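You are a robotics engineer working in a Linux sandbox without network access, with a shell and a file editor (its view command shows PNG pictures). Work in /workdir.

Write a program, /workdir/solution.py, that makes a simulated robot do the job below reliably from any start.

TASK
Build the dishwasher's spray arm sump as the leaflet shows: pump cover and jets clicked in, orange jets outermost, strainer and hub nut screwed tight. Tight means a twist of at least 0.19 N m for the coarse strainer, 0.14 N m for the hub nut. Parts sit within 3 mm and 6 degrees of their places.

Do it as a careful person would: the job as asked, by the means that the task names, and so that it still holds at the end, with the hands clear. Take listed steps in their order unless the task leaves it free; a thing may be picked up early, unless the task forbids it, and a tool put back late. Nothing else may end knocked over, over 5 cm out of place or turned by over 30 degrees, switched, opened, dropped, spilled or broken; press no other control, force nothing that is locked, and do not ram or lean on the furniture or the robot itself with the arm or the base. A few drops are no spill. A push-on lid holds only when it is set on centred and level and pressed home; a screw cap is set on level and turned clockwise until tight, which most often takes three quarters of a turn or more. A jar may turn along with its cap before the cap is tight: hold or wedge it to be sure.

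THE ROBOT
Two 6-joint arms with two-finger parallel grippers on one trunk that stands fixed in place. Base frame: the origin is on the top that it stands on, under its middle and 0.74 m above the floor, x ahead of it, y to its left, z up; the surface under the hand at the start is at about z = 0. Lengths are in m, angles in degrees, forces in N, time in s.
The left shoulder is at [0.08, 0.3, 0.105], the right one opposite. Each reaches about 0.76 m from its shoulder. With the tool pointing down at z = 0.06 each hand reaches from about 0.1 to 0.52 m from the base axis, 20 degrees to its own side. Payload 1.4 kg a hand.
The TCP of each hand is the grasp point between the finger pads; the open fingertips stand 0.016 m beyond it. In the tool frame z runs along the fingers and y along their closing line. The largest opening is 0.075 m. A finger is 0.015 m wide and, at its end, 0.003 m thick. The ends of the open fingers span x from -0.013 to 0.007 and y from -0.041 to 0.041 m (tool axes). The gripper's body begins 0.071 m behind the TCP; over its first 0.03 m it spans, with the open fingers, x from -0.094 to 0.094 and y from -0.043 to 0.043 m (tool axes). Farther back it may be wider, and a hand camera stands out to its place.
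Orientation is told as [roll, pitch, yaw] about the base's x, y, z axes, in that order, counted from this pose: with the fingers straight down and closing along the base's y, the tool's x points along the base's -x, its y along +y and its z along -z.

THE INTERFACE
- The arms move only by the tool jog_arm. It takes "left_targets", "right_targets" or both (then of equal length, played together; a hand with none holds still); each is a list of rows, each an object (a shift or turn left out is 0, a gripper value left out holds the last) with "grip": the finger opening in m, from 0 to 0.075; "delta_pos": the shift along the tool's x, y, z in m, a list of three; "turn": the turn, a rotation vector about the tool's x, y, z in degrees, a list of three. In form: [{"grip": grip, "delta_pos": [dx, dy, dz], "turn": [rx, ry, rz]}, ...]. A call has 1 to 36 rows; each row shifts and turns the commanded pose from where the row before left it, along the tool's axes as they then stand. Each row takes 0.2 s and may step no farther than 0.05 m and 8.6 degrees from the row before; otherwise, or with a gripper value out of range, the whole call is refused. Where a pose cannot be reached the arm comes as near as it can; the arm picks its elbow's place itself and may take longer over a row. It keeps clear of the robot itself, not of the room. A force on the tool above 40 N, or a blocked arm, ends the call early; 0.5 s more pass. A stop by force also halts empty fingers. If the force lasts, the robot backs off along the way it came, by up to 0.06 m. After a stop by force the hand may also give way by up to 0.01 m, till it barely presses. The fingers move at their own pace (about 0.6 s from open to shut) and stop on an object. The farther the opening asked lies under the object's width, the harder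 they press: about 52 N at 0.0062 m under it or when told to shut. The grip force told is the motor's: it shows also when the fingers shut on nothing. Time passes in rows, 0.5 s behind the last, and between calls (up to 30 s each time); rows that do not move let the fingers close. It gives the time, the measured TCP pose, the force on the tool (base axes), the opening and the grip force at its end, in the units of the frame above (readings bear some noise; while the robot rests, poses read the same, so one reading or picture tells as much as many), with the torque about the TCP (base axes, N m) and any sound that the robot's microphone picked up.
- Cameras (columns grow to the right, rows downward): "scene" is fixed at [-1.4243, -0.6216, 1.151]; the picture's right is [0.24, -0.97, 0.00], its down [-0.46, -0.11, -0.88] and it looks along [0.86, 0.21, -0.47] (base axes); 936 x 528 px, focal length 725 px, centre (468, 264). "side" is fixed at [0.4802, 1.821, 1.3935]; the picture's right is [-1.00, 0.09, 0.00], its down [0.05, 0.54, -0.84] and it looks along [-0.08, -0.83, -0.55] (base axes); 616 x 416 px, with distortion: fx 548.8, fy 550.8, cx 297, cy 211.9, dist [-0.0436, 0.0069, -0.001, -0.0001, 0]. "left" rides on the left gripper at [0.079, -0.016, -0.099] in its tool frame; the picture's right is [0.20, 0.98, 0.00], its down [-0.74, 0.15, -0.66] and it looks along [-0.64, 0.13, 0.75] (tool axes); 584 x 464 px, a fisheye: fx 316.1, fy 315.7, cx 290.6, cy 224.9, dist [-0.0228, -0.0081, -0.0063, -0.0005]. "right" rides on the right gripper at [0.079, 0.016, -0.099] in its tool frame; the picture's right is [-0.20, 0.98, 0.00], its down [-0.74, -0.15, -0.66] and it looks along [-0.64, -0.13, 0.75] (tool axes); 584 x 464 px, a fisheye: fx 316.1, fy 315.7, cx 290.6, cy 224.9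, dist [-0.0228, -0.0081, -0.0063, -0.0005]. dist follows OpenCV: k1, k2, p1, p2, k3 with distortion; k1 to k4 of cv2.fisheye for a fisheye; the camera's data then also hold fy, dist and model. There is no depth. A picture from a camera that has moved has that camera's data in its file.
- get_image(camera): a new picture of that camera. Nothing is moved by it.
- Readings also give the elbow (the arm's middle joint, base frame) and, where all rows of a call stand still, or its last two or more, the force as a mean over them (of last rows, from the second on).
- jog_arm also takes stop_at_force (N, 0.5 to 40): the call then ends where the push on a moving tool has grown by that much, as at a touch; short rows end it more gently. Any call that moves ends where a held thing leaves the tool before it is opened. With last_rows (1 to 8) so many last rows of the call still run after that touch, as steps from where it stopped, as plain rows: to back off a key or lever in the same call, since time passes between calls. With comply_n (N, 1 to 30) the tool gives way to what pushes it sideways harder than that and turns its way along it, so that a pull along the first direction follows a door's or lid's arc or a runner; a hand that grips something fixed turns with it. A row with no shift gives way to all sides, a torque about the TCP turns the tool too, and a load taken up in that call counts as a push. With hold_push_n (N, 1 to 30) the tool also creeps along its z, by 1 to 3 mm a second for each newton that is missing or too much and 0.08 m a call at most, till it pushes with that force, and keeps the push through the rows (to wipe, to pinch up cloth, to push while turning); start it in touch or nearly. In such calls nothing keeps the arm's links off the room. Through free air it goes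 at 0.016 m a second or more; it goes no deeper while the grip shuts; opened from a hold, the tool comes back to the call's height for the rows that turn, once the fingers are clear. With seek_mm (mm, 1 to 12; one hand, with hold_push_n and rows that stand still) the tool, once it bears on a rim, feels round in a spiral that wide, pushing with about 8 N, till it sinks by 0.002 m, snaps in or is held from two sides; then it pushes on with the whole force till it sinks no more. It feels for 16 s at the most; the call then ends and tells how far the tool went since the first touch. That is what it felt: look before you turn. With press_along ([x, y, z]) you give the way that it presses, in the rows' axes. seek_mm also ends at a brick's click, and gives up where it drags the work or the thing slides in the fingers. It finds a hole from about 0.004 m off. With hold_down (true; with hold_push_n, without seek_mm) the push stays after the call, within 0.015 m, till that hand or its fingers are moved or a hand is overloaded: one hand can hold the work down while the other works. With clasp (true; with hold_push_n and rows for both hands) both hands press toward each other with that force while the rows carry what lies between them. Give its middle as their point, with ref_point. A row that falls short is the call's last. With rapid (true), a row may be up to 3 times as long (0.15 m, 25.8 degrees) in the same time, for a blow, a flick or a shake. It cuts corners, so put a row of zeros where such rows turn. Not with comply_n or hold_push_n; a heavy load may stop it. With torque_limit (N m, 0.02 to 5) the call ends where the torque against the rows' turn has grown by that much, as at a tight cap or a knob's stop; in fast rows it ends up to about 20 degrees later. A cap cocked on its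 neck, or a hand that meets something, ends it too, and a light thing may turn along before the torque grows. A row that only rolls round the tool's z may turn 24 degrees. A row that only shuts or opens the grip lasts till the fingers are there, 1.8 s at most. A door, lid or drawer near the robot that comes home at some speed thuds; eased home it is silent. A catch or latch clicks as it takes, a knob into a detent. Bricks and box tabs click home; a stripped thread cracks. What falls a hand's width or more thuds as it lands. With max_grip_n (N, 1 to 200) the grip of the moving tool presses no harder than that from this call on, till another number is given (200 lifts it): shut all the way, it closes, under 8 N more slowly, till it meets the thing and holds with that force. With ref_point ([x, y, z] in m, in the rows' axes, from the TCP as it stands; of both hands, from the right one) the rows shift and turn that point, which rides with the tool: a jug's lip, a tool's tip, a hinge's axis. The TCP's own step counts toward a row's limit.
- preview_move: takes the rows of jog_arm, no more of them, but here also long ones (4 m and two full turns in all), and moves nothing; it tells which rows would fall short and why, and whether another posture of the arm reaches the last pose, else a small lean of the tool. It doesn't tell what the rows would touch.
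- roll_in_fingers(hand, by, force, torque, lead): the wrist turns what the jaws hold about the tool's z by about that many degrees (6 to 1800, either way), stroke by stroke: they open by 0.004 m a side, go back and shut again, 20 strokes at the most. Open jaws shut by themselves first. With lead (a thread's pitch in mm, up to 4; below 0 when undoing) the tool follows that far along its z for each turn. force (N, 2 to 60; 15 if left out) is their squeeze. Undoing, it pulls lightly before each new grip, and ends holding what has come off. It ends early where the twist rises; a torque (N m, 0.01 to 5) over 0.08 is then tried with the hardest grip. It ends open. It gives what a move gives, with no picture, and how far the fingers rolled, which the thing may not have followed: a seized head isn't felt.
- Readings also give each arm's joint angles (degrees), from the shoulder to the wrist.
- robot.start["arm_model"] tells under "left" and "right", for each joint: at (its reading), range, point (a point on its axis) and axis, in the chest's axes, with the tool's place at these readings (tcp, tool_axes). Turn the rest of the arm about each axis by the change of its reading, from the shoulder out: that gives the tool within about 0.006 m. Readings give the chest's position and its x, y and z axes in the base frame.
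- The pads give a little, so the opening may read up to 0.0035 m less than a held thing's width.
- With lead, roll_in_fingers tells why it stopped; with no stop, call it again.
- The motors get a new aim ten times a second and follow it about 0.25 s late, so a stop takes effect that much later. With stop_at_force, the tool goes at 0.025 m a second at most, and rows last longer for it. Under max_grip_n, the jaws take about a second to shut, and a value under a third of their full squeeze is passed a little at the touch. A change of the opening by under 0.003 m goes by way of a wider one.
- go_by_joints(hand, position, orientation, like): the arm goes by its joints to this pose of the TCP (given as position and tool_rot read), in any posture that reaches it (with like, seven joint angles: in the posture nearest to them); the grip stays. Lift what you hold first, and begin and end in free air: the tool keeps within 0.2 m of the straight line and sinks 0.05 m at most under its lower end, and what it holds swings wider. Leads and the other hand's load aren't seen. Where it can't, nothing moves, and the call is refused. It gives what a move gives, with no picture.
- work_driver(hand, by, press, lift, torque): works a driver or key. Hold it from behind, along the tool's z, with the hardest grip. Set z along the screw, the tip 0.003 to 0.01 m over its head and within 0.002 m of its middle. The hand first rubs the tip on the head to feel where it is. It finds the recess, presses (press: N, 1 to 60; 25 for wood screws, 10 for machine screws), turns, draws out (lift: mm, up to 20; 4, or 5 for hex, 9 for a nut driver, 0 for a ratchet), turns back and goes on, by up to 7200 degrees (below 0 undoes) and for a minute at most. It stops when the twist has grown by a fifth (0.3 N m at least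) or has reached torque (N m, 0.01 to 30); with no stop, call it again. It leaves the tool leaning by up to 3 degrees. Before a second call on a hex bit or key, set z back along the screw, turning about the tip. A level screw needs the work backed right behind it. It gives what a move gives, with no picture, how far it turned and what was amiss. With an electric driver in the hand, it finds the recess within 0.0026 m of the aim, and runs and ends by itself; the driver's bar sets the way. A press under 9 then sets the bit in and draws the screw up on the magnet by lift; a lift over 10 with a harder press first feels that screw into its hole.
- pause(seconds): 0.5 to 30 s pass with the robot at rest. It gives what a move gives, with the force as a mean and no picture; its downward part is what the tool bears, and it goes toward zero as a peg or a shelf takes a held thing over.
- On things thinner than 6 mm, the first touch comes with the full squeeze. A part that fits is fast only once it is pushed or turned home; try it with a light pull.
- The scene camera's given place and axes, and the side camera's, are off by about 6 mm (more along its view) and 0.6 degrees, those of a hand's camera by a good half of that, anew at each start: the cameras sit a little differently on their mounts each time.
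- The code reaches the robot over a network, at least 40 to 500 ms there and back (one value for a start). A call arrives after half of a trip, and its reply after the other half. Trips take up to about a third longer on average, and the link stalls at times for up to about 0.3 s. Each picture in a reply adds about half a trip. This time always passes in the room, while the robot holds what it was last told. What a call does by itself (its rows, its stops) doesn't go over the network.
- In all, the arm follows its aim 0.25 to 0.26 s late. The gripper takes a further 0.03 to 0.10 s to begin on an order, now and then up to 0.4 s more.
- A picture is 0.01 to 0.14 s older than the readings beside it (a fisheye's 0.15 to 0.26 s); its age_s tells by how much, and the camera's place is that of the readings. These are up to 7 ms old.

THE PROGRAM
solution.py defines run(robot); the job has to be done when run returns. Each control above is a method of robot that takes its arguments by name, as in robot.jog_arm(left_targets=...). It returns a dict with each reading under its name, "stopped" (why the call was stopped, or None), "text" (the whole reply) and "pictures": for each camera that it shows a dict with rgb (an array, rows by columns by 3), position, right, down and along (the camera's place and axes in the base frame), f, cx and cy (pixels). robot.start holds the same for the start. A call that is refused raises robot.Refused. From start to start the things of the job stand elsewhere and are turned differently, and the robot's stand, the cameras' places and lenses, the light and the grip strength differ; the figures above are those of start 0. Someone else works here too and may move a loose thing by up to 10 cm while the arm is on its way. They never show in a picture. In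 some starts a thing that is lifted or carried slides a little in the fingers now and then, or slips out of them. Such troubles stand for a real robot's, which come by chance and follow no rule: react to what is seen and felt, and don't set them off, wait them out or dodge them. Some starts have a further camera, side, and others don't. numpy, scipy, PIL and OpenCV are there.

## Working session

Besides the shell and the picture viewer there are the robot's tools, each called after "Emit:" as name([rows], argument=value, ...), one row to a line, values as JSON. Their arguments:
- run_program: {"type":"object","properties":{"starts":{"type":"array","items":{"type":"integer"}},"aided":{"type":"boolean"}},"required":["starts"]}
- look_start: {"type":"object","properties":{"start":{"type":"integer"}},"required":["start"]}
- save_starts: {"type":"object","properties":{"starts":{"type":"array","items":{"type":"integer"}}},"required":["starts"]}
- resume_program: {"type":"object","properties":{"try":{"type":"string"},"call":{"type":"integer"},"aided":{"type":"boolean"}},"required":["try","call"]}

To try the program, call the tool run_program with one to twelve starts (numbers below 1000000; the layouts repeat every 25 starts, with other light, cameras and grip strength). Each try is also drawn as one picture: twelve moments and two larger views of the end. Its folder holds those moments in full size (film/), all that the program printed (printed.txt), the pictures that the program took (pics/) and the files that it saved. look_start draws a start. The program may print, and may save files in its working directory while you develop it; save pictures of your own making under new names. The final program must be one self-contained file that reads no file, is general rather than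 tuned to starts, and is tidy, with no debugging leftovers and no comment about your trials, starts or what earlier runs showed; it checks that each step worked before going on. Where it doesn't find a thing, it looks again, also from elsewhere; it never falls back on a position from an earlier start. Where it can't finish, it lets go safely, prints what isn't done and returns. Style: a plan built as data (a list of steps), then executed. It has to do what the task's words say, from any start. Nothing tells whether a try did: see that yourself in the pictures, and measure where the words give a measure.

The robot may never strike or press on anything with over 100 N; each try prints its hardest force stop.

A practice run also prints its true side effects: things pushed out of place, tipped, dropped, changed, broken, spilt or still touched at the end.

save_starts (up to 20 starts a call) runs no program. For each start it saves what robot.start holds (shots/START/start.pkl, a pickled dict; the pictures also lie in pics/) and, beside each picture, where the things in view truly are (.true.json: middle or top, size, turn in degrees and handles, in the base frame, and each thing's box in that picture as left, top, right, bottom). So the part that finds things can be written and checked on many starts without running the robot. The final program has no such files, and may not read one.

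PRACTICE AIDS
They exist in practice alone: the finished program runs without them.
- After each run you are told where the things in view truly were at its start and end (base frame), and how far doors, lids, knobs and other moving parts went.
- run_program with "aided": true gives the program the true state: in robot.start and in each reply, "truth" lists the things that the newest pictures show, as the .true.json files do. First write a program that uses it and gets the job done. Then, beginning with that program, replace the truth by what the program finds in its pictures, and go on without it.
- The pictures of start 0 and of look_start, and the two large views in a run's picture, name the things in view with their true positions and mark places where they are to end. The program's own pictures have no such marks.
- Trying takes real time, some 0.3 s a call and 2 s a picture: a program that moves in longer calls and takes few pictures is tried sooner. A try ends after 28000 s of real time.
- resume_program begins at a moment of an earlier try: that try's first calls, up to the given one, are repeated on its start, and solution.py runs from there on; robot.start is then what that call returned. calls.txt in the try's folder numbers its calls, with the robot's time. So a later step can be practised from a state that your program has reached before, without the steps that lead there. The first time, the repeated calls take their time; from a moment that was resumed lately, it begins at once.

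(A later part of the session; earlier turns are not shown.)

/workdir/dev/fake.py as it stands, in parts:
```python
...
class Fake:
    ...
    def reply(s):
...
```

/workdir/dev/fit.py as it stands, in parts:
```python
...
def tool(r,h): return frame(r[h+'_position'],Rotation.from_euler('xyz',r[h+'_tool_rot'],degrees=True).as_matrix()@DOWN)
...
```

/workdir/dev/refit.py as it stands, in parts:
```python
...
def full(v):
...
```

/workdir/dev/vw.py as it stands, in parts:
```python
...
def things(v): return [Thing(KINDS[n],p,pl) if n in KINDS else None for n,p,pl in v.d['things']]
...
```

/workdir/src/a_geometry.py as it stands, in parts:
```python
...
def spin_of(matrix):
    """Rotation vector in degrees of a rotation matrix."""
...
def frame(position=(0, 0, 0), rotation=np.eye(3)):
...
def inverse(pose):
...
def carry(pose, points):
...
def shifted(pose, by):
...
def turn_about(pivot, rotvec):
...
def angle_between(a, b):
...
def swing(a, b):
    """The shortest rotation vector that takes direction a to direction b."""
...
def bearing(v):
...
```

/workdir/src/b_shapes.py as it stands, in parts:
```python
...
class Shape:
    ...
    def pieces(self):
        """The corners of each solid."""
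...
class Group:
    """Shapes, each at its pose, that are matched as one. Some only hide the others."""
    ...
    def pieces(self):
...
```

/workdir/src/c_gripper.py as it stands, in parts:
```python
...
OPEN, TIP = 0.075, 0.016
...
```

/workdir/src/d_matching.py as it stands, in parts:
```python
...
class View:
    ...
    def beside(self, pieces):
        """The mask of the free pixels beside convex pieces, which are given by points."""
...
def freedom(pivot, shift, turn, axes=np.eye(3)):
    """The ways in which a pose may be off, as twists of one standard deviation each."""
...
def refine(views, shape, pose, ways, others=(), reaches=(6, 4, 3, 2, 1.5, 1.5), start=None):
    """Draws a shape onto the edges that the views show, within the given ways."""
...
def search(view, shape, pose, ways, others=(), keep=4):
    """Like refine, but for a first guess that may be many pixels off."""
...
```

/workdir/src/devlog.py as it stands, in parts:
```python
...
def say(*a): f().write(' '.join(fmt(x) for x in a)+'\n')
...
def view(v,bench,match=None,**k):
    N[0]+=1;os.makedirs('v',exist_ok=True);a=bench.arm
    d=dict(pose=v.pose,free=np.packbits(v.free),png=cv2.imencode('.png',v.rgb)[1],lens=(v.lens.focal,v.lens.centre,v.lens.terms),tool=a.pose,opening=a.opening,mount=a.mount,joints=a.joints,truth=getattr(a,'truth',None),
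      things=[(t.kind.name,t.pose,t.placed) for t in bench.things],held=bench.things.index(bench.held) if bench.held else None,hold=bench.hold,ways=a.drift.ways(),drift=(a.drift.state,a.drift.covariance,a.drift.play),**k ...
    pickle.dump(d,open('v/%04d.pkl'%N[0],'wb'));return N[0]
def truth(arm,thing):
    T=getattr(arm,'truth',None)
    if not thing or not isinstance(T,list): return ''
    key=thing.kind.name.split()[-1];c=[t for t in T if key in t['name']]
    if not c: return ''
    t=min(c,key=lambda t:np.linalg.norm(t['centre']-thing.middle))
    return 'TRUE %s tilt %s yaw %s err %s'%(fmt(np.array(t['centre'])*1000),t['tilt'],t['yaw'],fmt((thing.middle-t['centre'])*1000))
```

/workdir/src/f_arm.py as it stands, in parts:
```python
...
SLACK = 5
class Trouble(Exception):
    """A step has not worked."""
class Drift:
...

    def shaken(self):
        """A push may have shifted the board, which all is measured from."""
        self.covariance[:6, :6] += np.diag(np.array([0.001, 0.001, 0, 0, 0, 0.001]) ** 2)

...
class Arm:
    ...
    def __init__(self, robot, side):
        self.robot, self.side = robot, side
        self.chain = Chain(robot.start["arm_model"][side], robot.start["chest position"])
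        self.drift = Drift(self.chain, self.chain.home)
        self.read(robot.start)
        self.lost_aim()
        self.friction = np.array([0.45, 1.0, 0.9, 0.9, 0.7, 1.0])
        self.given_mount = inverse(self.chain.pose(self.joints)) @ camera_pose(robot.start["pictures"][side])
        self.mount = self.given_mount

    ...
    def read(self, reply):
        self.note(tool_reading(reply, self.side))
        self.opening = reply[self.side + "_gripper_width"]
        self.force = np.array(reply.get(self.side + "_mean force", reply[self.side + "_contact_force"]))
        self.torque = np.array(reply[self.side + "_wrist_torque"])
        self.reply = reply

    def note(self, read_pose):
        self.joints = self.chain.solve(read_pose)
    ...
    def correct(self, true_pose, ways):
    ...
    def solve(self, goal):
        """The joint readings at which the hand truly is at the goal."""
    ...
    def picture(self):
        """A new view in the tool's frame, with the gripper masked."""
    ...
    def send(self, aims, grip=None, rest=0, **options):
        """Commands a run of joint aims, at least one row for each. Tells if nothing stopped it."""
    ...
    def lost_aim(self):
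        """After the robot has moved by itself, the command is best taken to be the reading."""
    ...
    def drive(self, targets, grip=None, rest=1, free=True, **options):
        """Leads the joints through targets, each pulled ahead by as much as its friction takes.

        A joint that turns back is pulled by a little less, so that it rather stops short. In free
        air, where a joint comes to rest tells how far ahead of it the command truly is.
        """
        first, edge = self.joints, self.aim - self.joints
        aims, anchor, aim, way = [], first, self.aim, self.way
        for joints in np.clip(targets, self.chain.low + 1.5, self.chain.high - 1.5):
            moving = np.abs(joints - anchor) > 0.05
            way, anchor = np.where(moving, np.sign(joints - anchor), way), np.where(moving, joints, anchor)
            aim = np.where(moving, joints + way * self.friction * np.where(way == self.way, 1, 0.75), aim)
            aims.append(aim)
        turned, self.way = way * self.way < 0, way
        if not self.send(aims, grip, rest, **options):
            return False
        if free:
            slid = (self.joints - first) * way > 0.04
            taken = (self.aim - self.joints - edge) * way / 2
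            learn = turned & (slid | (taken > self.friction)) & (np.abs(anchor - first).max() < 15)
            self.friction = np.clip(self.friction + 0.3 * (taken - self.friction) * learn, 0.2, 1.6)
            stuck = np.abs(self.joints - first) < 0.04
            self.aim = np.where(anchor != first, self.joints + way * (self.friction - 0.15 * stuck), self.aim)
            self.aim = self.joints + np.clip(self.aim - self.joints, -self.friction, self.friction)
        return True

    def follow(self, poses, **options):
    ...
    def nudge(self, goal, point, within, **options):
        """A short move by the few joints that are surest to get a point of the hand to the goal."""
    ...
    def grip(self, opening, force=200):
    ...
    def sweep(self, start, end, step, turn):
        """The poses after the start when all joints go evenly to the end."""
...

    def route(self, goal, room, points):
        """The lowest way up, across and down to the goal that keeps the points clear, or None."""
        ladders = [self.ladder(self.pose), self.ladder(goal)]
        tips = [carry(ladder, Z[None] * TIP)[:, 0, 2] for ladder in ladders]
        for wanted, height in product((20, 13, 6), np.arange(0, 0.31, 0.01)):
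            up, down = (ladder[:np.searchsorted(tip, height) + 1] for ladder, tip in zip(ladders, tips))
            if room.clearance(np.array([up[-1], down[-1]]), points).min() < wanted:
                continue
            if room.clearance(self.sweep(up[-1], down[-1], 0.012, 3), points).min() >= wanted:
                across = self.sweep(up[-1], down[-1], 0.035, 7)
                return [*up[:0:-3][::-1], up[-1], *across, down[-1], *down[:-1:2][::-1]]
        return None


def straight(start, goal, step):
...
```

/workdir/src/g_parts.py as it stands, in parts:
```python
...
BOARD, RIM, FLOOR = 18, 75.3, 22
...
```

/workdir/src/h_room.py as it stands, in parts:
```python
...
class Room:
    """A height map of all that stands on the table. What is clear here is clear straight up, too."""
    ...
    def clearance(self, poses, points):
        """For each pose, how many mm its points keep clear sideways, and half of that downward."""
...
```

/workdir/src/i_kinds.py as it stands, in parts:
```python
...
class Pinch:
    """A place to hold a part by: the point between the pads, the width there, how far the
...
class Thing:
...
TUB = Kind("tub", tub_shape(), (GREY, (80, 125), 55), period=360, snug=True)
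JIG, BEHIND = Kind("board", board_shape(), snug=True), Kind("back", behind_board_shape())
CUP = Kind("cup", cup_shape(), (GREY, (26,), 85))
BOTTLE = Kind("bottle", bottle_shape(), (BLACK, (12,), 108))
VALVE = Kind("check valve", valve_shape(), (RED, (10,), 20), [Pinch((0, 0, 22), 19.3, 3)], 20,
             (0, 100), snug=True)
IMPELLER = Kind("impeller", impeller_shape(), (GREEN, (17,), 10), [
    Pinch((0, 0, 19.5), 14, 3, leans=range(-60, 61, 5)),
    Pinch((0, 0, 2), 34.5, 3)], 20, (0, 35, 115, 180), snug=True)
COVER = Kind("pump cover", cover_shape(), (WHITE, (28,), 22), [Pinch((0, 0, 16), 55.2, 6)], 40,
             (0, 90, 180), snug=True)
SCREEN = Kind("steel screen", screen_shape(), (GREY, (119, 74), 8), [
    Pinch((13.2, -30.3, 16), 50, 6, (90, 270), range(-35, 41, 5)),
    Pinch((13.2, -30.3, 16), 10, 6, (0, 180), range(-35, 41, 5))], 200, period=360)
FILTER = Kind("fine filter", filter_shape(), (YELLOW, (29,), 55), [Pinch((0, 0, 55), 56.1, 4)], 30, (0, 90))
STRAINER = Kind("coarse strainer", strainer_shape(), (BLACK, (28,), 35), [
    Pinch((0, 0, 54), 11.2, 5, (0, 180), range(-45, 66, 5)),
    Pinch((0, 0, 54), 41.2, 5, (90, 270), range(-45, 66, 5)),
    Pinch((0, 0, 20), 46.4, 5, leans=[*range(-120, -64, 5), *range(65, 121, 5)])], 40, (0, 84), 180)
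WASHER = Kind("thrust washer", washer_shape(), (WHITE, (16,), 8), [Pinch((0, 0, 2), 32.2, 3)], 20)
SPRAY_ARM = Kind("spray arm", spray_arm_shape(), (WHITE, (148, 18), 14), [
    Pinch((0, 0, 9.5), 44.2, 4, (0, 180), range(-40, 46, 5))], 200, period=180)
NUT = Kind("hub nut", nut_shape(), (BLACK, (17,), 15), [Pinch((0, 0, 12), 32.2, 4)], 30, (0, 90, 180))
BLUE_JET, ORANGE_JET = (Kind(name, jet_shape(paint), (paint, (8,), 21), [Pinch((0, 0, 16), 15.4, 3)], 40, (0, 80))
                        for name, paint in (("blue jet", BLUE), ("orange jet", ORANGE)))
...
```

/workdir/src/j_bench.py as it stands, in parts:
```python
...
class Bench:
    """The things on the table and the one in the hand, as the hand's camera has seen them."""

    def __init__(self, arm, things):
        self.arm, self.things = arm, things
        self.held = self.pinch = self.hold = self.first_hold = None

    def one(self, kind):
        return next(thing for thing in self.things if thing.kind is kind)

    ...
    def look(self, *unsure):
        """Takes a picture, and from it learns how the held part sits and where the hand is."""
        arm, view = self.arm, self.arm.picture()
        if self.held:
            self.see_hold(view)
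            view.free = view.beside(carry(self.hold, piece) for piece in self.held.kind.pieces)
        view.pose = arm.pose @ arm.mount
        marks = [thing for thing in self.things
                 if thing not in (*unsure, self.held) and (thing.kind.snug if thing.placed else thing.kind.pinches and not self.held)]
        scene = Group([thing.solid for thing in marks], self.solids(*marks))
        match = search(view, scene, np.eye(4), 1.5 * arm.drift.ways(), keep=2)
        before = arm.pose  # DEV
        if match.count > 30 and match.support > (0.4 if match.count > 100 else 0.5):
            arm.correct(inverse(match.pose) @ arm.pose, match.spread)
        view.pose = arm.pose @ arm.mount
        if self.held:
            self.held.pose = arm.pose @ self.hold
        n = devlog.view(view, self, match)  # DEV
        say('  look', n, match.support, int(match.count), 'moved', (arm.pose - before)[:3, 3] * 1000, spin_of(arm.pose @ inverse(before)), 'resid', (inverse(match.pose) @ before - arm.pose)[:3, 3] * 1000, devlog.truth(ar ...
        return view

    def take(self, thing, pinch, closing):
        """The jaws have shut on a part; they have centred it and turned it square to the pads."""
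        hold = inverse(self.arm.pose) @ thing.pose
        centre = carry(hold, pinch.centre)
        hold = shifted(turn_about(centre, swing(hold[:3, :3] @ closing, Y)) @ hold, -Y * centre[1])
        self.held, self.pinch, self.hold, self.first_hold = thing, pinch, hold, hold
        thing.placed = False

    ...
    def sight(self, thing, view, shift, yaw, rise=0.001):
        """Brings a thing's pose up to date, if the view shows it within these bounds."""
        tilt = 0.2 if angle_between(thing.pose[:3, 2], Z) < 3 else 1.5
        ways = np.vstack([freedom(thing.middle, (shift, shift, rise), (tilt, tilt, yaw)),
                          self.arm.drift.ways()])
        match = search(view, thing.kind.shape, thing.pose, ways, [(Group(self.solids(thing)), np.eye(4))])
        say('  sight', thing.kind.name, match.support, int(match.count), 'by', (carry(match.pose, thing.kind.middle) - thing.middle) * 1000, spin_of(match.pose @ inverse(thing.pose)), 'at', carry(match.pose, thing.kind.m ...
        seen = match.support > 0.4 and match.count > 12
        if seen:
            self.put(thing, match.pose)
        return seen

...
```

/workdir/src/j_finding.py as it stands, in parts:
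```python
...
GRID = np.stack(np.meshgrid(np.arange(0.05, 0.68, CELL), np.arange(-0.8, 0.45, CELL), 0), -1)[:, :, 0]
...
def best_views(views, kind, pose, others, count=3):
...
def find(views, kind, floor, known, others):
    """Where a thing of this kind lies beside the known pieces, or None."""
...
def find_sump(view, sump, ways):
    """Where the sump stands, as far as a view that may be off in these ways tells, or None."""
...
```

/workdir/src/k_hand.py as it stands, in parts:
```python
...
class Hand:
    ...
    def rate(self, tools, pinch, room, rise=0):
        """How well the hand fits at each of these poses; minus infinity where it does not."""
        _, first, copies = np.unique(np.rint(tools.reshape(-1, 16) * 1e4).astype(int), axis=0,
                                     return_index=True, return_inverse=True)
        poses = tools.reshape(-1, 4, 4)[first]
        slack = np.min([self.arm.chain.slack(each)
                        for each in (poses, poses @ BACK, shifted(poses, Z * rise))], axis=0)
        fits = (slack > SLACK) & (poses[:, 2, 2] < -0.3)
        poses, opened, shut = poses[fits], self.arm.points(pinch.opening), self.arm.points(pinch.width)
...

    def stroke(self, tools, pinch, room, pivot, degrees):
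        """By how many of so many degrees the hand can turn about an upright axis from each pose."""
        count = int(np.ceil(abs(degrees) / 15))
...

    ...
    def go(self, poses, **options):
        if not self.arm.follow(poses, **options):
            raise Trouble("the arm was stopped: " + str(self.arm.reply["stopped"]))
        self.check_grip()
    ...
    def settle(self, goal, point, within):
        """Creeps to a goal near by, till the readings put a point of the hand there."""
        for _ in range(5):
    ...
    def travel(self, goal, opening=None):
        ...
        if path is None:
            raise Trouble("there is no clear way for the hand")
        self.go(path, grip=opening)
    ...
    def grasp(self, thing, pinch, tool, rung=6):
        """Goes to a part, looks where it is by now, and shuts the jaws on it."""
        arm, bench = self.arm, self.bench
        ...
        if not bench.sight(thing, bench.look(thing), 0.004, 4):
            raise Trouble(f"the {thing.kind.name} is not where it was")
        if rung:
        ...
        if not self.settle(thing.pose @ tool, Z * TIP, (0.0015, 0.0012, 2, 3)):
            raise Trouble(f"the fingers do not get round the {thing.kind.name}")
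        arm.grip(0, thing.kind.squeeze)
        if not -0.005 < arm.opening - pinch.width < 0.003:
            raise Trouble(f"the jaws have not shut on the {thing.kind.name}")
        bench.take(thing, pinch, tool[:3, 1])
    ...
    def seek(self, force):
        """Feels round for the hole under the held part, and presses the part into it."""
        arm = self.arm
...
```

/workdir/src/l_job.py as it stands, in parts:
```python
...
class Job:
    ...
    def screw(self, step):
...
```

```bash
cd /workdir; mkdir -p old/ctx3; mv src/j_bench.py src/k_hand.py src/l_job.py old/ctx3/
cat > src/k_bench.py <<'E'
from j_finding import *  # DEV


# ---------------------------------------------------------------- keeping track of things

LOOSE = [SCREEN, SPRAY_ARM, CUP, BOTTLE, FILTER, COVER, STRAINER, IMPELLER, VALVE, NUT, WASHER,
         *[BLUE_JET] * 4, *[ORANGE_JET] * 2]


class Bench:
    """The things on the table and the one in the hand, as the hand's camera has seen them."""

    def __init__(self, arm, robot):
        self.arm, self.robot = arm, Thing(robot, np.eye(4), True)
        self.things = [self.robot] + [Thing(kind, np.eye(4), True) for kind in (TUB, JIG, BEHIND)]
        self.held = self.pinch = self.hold = self.first_hold = None
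        self.located, self.lost, self.alarms = False, True, 0

    def one(self, kind):
        return next(thing for thing in self.things if thing.kind is kind)

    def loose(self):
        return [thing for thing in self.things if not thing.placed and thing is not self.held]

    def jets(self):
        return [thing for thing in self.things if thing.kind in (BLUE_JET, ORANGE_JET) and thing.placed]

    def solids(self, *without):
        return [thing.solid for thing in self.things if thing not in (*without, self.held)]

    def screens(self, *without):
        return [(Group(self.solids(self.one(BEHIND), *without)), np.eye(4))]

    def room(self, *without):
        return Room(self.solids(*without))

    def put(self, thing, pose):
        for jet in self.jets() if thing.kind is SPRAY_ARM else ():
            jet.pose = pose @ inverse(thing.pose) @ jet.pose
        thing.pose = pose

    # -- the hand and what it holds

    def look(self, *unsure):
        """Takes a picture, and from it learns how the held part sits and where the hand is."""
        arm, view = self.arm, self.arm.picture()
        if self.held:
            self.see_hold(view)
            view.free = view.beside(carry(self.hold, piece) for piece in self.held.kind.pieces)
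        view.pose = arm.pose @ arm.mount
        before, match = arm.pose, Match(np.eye(4), 0, 0, 0)  # DEV
        if self.located:
            marks = [thing for thing in self.things if thing not in (*unsure, self.held)
                     and (thing.kind.snug if thing.placed else thing.kind.pinches and not self.held)]
            scene = Group([thing.solid for thing in marks], self.solids(*marks))
            match = search(view, scene, np.eye(4), 1.5 * arm.drift.ways(), keep=2)
            self.lost = match.support < 0.28 and match.count > 100 * match.support
            if match.count > 30 and match.support > (0.4 if match.count > 100 else 0.5):
                arm.correct(inverse(match.pose) @ arm.pose, match.spread)
        view.pose = arm.pose @ arm.mount
        if self.held:
            self.held.pose = arm.pose @ self.hold
        n = devlog.view(view, self, match)  # DEV
        say('  look', n, match.support, int(match.count), 'moved', (arm.pose - before)[:3, 3] * 1000, spin_of(arm.pose @ inverse(before)), 'resid', (inverse(match.pose) @ before - arm.pose)[:3, 3] * 1000, devlog.truth(arm, self.held))  # DEV
        return view

    def take(self, thing, pinch, closing):
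        """The jaws have shut on a part; they have centred it and turned it square to the pads."""
        hold = inverse(self.arm.pose) @ thing.pose
        centre = carry(hold, pinch.centre)
        hold = shifted(turn_about(centre, swing(hold[:3, :3] @ closing, Y)) @ hold, -Y * centre[1])
        self.held, self.pinch, self.hold, self.first_hold = thing, pinch, hold, hold

    def see_hold(self, view):
        shape, centre = self.held.kind.shape, carry(self.first_hold, self.pinch.centre)
        others = [(Group(self.solids()), inverse(self.arm.pose))]
        snug = freedom(centre, (0.001, 0.0004, 0.001), (0.5, 0.5, 0.5))
        loose = freedom(centre, (0.006, 0.0006, 0.006), (1.5, 12, 1.5))
        match = refine([view], shape, self.first_hold, snug, others)
        slid = search(view, shape, self.first_hold, loose, others)
        if slid.count > 1.15 * match.count + 3 and slid.support > max(match.support, 0.45):
            match, self.first_hold = slid, slid.pose
            say('  SLID')  # DEV
        say('  hold', match.support, int(match.count), slid.support, int(slid.count), 'centre', carry(match.pose, self.pinch.centre) * 1000, 'turn', spin_of(match.pose @ inverse(self.first_hold)))  # DEV
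        if match.support > 0.3:
            self.hold = match.pose

    # -- the things

    def sight(self, thing, view, shift, yaw, rise=0.001):
        """Brings a thing's pose up to date, if the view shows it within these bounds."""
        tilt = 0.2 if angle_between(thing.pose[:3, 2], Z) < 3 else 1.5
        ways = np.vstack([freedom(thing.middle, (shift, shift, rise), (tilt, tilt, yaw)),
                          self.arm.drift.ways()])
        match = search(view, thing.kind.shape, thing.pose, ways, self.screens(thing))
        say('  sight', thing.kind.name, match.support, int(match.count), 'by', (carry(match.pose, thing.kind.middle) - thing.middle) * 1000, spin_of(match.pose @ inverse(thing.pose)), 'at', carry(match.pose, thing.kind.middle) * 1000, devlog.truth(self.arm, thing))  # DEV
        seen = match.support > 0.4 and match.count > 10
        if seen:
            self.put(thing, match.pose)
        return seen

    def check_unmoved(self, view, *without):
        """Makes sure that the sump and the loose things in view are where they were last seen."""
        if self.lost:
            raise Trouble("the sump has been moved")
        for thing in self.loose() if self.alarms < 3 else ():
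            if thing not in without and np.linalg.norm(thing.middle - view.eye) < 0.3:
                ways = freedom(thing.middle, 0.003, 1)
                match = refine([view], *thing.solid, ways, self.screens(thing), (6, 3, 1.5))
                if match.support < 0.2 and match.count > 30 * match.support:
                    self.alarms += 1
                    say('  unmoved?', thing.kind.name, match.support, match.count, thing.middle * 1000)  # DEV
                    raise Trouble(f"the {thing.kind.name} has been moved")

    def locate_sump(self, view):
        """Finds the sump, with all that is built into it, wherever the view shows it."""
        into = inverse(self.one(TUB).pose)
        stays = (self.robot, self.one(BEHIND) if self.located else None)
        built = [thing for thing in self.things if thing.placed and thing not in stays]
        sump = Group(*([(thing.kind.shape, into @ thing.pose) for thing in built if thing.kind.snug == snug]
                       for snug in (True, False)))
        pose = find_sump(view, sump, self.arm.drift.ways())
        if pose is not None:
            for thing in built:
                thing.pose = pose @ into @ thing.pose
            self.arm.drift.shaken(0.003)
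            self.located = True
        return pose is not None

    def forget_loose(self):
        self.things = [thing for thing in self.things if thing not in self.loose()]

    def missing(self):
        kinds = list(LOOSE)
        for thing in self.things:
            if thing.kind in kinds:
                kinds.remove(thing.kind)
        return kinds

    def floor(self, top):
        """How high each cell of the grid lies, up to the top; below zero where no part can be fetched."""
        self.robot.pose = screw(self.arm.drift.state[:6])
        floor = np.minimum(Room([thing.solid for thing in self.things if thing.placed]).height(GRID), top)
        barred = Room([self.robot.solid, self.one(BEHIND).solid]).height(GRID) > 0
        return np.where(barred | (np.linalg.norm(GRID - self.arm.chain.base, axis=-1) > 0.68), -MM, floor)

    def find_loose(self, views, in_sump=False):
        """Looks in the views for all that is missing: beside the tub, or else in it."""
        floor = self.floor(1 if in_sump else BOARD * MM)
        unmasked = (self.robot.kind, JIG, BEHIND, *((TUB, SCREEN, SPRAY_ARM) if in_sump else ()))
        for kind in self.missing():
            known = Group([thing.solid for thing in self.things if thing is not self.held and not (
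                thing.placed and thing.kind in unmasked)]).pieces()
            pose = find(views, kind, floor, known, self.screens())
            if pose is not None:
                self.things.append(Thing(kind, pose))
                say('   ', devlog.truth(self.arm, self.things[-1], True))  # DEV

    def find_turn(self, thing, views):
        """Finds how far a placed thing has swung round on its axis."""
        ways = freedom(thing.middle, 0.001, (0.5, 0.5, 5))
        views = best_views(views, thing.kind, thing.pose, self.screens(thing))
        matches = [refine(views, thing.kind.shape, turn_about(thing.middle, Z * yaw) @ thing.pose, ways,
                          self.screens(thing, *self.jets()), (8, 6, 4, 3, 2, 1.5))
                   for yaw in range(-90, 90, 6)]
        self.put(thing, max(matches, key=merit).pose)
E
cat > src/l_hand.py <<'E'
from k_bench import *  # DEV


# ---------------------------------------------------------------- handling parts

BACK = frame(-Z * 0.03)
STROKE = -180


class Hand:
    """Rates grasps, and picks up, carries, pushes, turns and lets go of parts."""

    def __init__(self, arm, bench):
        self.arm, self.bench = arm, bench

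    # -- what the hand can do

    def rate(self, tools, pinch, room, rise=0):
        """How well the hand fits at each of these poses; minus infinity where it does not."""
        _, first, copies = np.unique(np.rint(tools.reshape(-1, 16) * 1e4).astype(int), axis=0,
                                     return_index=True, return_inverse=True)
        poses = tools.reshape(-1, 4, 4)[first]
        slack = np.min([self.arm.chain.slack(each)
                        for each in (poses, poses @ BACK, shifted(poses, Z * rise))], axis=0)
        fits = (slack > SLACK) & (poses[:, 2, 2] < -0.3)
        poses, opened, shut = poses[fits], self.arm.points(pinch.opening), self.arm.points(pinch.width)
        ends = [points[points[:, 2] > TIP - 0.012] for points in (opened, shut)]
        tips = room.clearance(poses, np.vstack(ends))
        body = np.minimum(room.clearance(poses, opened[opened[:, 2] <= TIP - 0.012]),
                          room.clearance(poses @ BACK, opened))
        ease = np.minimum(body, 13) + np.minimum(tips, 6) + np.minimum(slack[fits], 14) / 2
        upright = -poses[:, 2, 2] - np.abs(poses[:, 2, 1])
        score = np.full(len(fits), -np.inf)
        score[fits] = np.where((tips >= 0) & (body >= 2), 20 + ease + 12 * upright, -np.inf)
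        return score[copies.ravel()].reshape(tools.shape[:-2])

    def stroke(self, tools, pinch, room, pivot, degrees):
        """By how many of so many degrees the hand can turn about an upright axis from each pose."""
        count = int(np.ceil(abs(degrees) / 15))
        turns = np.array([turn_about(pivot, Z * angle) for angle in np.linspace(0, degrees, count + 1)[1:]])
        fits = np.isfinite(self.rate(turns[:, None] @ tools, pinch, room))
        return np.cumprod(fits, axis=0).sum(0) * abs(degrees) / count

    # -- moving

    def go(self, poses, **options):
        done = self.arm.follow(poses, **options)
        self.check_grip()
        if not done:
            raise Trouble("the arm was stopped: " + str(self.arm.reply["stopped"]))

    def move(self, goal, step=0.01, **options):
        self.go(straight(self.arm.pose, goal, step), **options)

    def check_grip(self):
        bench, thing = self.bench, self.bench.held
        if thing and self.arm.opening < bench.pinch.width - 0.006:
            bench.held = None
            raise Trouble(f"the {thing.kind.name} has left the fingers")

    def settle(self, goal, point, within):
        """Creeps to a goal near by, till the readings put a point of the hand there."""
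        for _ in range(5):
            miss = self.arm.miss(goal, point, within)
            say('  miss', miss * np.repeat(within, (2, 1, 2, 1)) * [1000, 1000, 1000, 1, 1, 1], 'way', self.arm.way, 'fr', self.arm.friction * 10)  # DEV
            if np.abs(miss).max() < 1:
                return True
            self.arm.nudge(goal, point, within)
            self.check_grip()
            if np.linalg.norm(self.arm.force) > 16:
                self.arm.ease()
                return False
        return np.abs(self.arm.miss(goal, point, within)).max() < 2.5

    def travel(self, goal, opening=None):
        arm, bench = self.arm, self.bench
        points = arm.points(opening)
        if bench.held:
            points = np.vstack([points, carry(bench.hold, np.vstack(bench.held.kind.pieces))])
        path = arm.route(goal, bench.room(), points)
        if path is None:
            raise Trouble("there is no clear way for the hand")
        self.go(path, grip=opening)

    # -- handling

    def see(self, thing, view, shift, yaw):
        if not self.bench.sight(thing, view, shift, yaw):
            raise Trouble(f"the {thing.kind.name} is not where it was")

    def grasp(self, thing, pinch, tool, rung=6):
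        """Goes to a part, looks where it is by now, and shuts the jaws on it."""
        arm, bench = self.arm, self.bench
        say('grasp', thing.kind.name, 'width', pinch.width * 1000, 'tool z', (thing.pose @ tool)[:3, 2] * 100, 'joints', arm.chain.solve(thing.pose @ tool))  # DEV
        ladder = arm.ladder(thing.pose @ tool @ BACK)
        self.travel(ladder[min(len(ladder) - 1, rung)], pinch.opening)
        view = bench.look(thing)
        bench.check_unmoved(view, thing)
        self.see(thing, view, 0.004, 4)
        if rung:
            self.move(thing.pose @ tool @ frame(-Z * 0.022), 0.015)
            self.see(thing, bench.look(thing), 0.002, 2)
        self.settle(thing.pose @ tool @ frame(-Z * 0.018), Z * TIP, (0.002, 0.006, 3, 4))
        self.move(thing.pose @ tool @ frame(-Z * 0.004), 0.005)
        self.shut(thing, pinch, tool)

    def shut(self, thing, pinch, tool):
        arm, bench = self.arm, self.bench
        bench.sight(thing, bench.look(thing), 0.0007, 1, 0.0005)
        if not self.settle(thing.pose @ tool, Z * TIP, (0.0015, 0.0012, 2, 3)):
            raise Trouble(f"the fingers do not get round the {thing.kind.name}")
        arm.grip(0, thing.kind.squeeze)
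        if not -0.005 < arm.opening - pinch.width < 0.003:
            arm.grip(pinch.opening)
            raise Trouble(f"the jaws have not shut on the {thing.kind.name}")
        bench.take(thing, pinch, tool[:3, 1])

    def pick(self, thing, pinch, tool):
        self.grasp(thing, pinch, tool)
        thing.placed = False
        self.move(shifted(self.arm.pose, Z * 0.015), 0.006, free=False)
        self.bench.look()

    def lay(self, pose):
        """Sets the held part down on the table or the board."""
        arm, bench = self.arm, self.bench
        self.travel(shifted(pose, Z * 0.03) @ inverse(bench.hold))
        bench.check_unmoved(bench.look())
        self.move(shifted(pose, Z * 0.008) @ inverse(bench.hold), 0.006)
        bench.look()
        for height in (0.004, -0.001):
            arm.nudge(shifted(pose, Z * height) @ inverse(bench.hold), bench.hold[:3, 3], (0.004, 0.001, 2, 6),
                      free=height > 0)
        self.let_go()

    def seek(self, force):
        """Feels round for the hole under the held part, and presses the part into it."""
        arm = self.arm
        down = -arm.pose[2, :3]
        if arm.send([], rest=10, hold_push_n=force, press_along=down.tolist(), seek_mm=3):
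            arm.lost_aim()
            if arm.follow(straight(arm.pose, shifted(arm.pose, -Z * 0.005), 0.002), free=False, stop_at_force=1):
                arm.aim = arm.solve(shifted(arm.pose, -Z * 0.012))
        self.check_grip()

    def orbit(self, pivot, degrees, step=5, sink=0):
        """The poses of the hand as it turns about an upright axis."""
        start = shifted(self.arm.pose, -Z * sink)
        return [turn_about(pivot, Z * angle) @ start
                for angle in np.linspace(0, degrees, int(abs(degrees) / step) + 2)]

    def twist(self, pivot, degrees, torque):
        """Screws the held part on by up to so many degrees. Tells if it has come tight."""
        arm = self.arm
        path = self.orbit(pivot, degrees, 4, 0.003)
        arm.follow(path, free=False, torque_limit=0.1)
        self.check_grip()
        say('  TW stroke', degrees, 'Tz', float(arm.torque[2]), 'left', gap(arm.pose, path[-1])[1], 'z', (arm.pose @ self.bench.hold)[2, 3] * 1000)  # DEV
        if arm.reply["stopped"]:
            for pose in self.orbit(pivot, -min(30, gap(arm.pose, path[-1])[1] + 6), 1.2, 0.002):
                if arm.torque[2] > torque:
                    break
                self.go([pose], free=False)
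                say('   TW cmd', bearing(pose[:3, 1]), 'got', bearing(arm.pose[:3, 1]), 'Tz', float(arm.torque[2]), 'w', arm.opening * 1000)  # DEV
        return arm.torque[2] > torque

    def release(self):
        arm, bench = self.arm, self.bench
        bench.held.pose, bench.held = arm.pose @ bench.hold, None
        arm.drift.shaken(0.001)
        arm.ease()
        arm.grip(bench.pinch.opening)

    def let_go(self):
        self.release()
        self.move(self.arm.pose @ BACK, 0.008)
E
python3 - <<'E'
p='/workdir/src/f_arm.py';s=open(p).read()
s=s.replace("def shaken(self):","def shaken(self, by):").replace("np.array([0.001, 0.001, 0, 0, 0, 0.001]) ** 2","np.array([by, by, 0, 0, 0, by]) ** 2")
s=s.replace("        if free:\n            slid","        if free and np.linalg.norm(self.force) < 12:\n            slid")
s=s.replace("        self.reply = reply\n","        self.reply = reply\n        self.snaps += \"snap\" in reply[\"text\"].partition(\"heard:\")[2]\n")
s=s.replace("        self.read(robot.start)\n","        self.snaps = 0\n        self.read(robot.start)\n")
s=s.replace('''    def route(self''','''    def overhead(self, joints):
        """The way straight up and then across to a posture high above all things."""
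        up = self.ladder(self.pose)
        return [*up[:0:-3][::-1], *self.sweep(up[-1], self.chain.pose(np.array(joints, float)), 0.04, 7)]

    def route(self''')
open(p,'w').write(s)
p='/workdir/src/i_kinds.py';s=open(p).read()
s=s.replace('''    Pinch((0, 0, 20), 46.4, 5, leans=[*range(-120, -64, 5), *range(65, 121, 5)])]''','''    Pinch((0, 0, 41.7), 55.4, 5)]''')
open(p,'w').write(s)
p='/workdir/src/devlog.py';s=open(p).read()
s=s.replace("def truth(arm,thing):\n    T=getattr(arm,'truth',None)\n","ALL={}\ndef truth(arm,thing,old=False):\n    T=getattr(arm,'truth',None)\n    if old: T=list(ALL.values())\n")
s=s.replace("a=bench.arm\n","a=bench.arm\n    for t in (a.truth if isinstance(getattr(a,'truth',None),list) else []): ALL[t['name'],tuple(np.round(t['centre'],2)) if 'jet' in t['name'] else 0]=t\n")
open(p,'w').write(s)
E
grep -h "heard" runs/0*/dev.txt | sed 's/.*heard/heard/' | sort | uniq -c; dev/py - <<'E'
import pickle
s=pickle.load(open('/workdir/shots/0/start.pkl','rb'));print([k for k in s]);print(s['text'][:200] if 'text' in s else None)
E
```

```text
      7 heard: snap
      1 heard: snap | stopped in row 10 (right hand): it sank and bears again, or is held from two sides; the commanded pose is now the measured one
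['stopped', 'text', 'time', 'left_position', 'left_tool_rot', 'left_contact_force', 'left_wrist_torque', 'left_gripper_width', 'left_grip_force', 'left_joint angles', 'left_elbow', 'right_position', 'right_tool_rot', 'right_contact_force', 'right_wrist_torque', 'right_gripper_width', 'right_grip_force', 'right_joint angles', 'right_elbow', 'chest position', 'chest axes', 'pictures', 'arm_model']
time: 0.0
left_position: [0.3976, 0.2942, 0.1133]
left_tool_rot: [-0.7, 0.6, 0.3]
left_contact_force: [-0.1, -0.7, -0.6]
left_wrist_torque: [-0.04, -0.02, 0.03]
left_gripper_width: 0.0748
left_grip_fo
```

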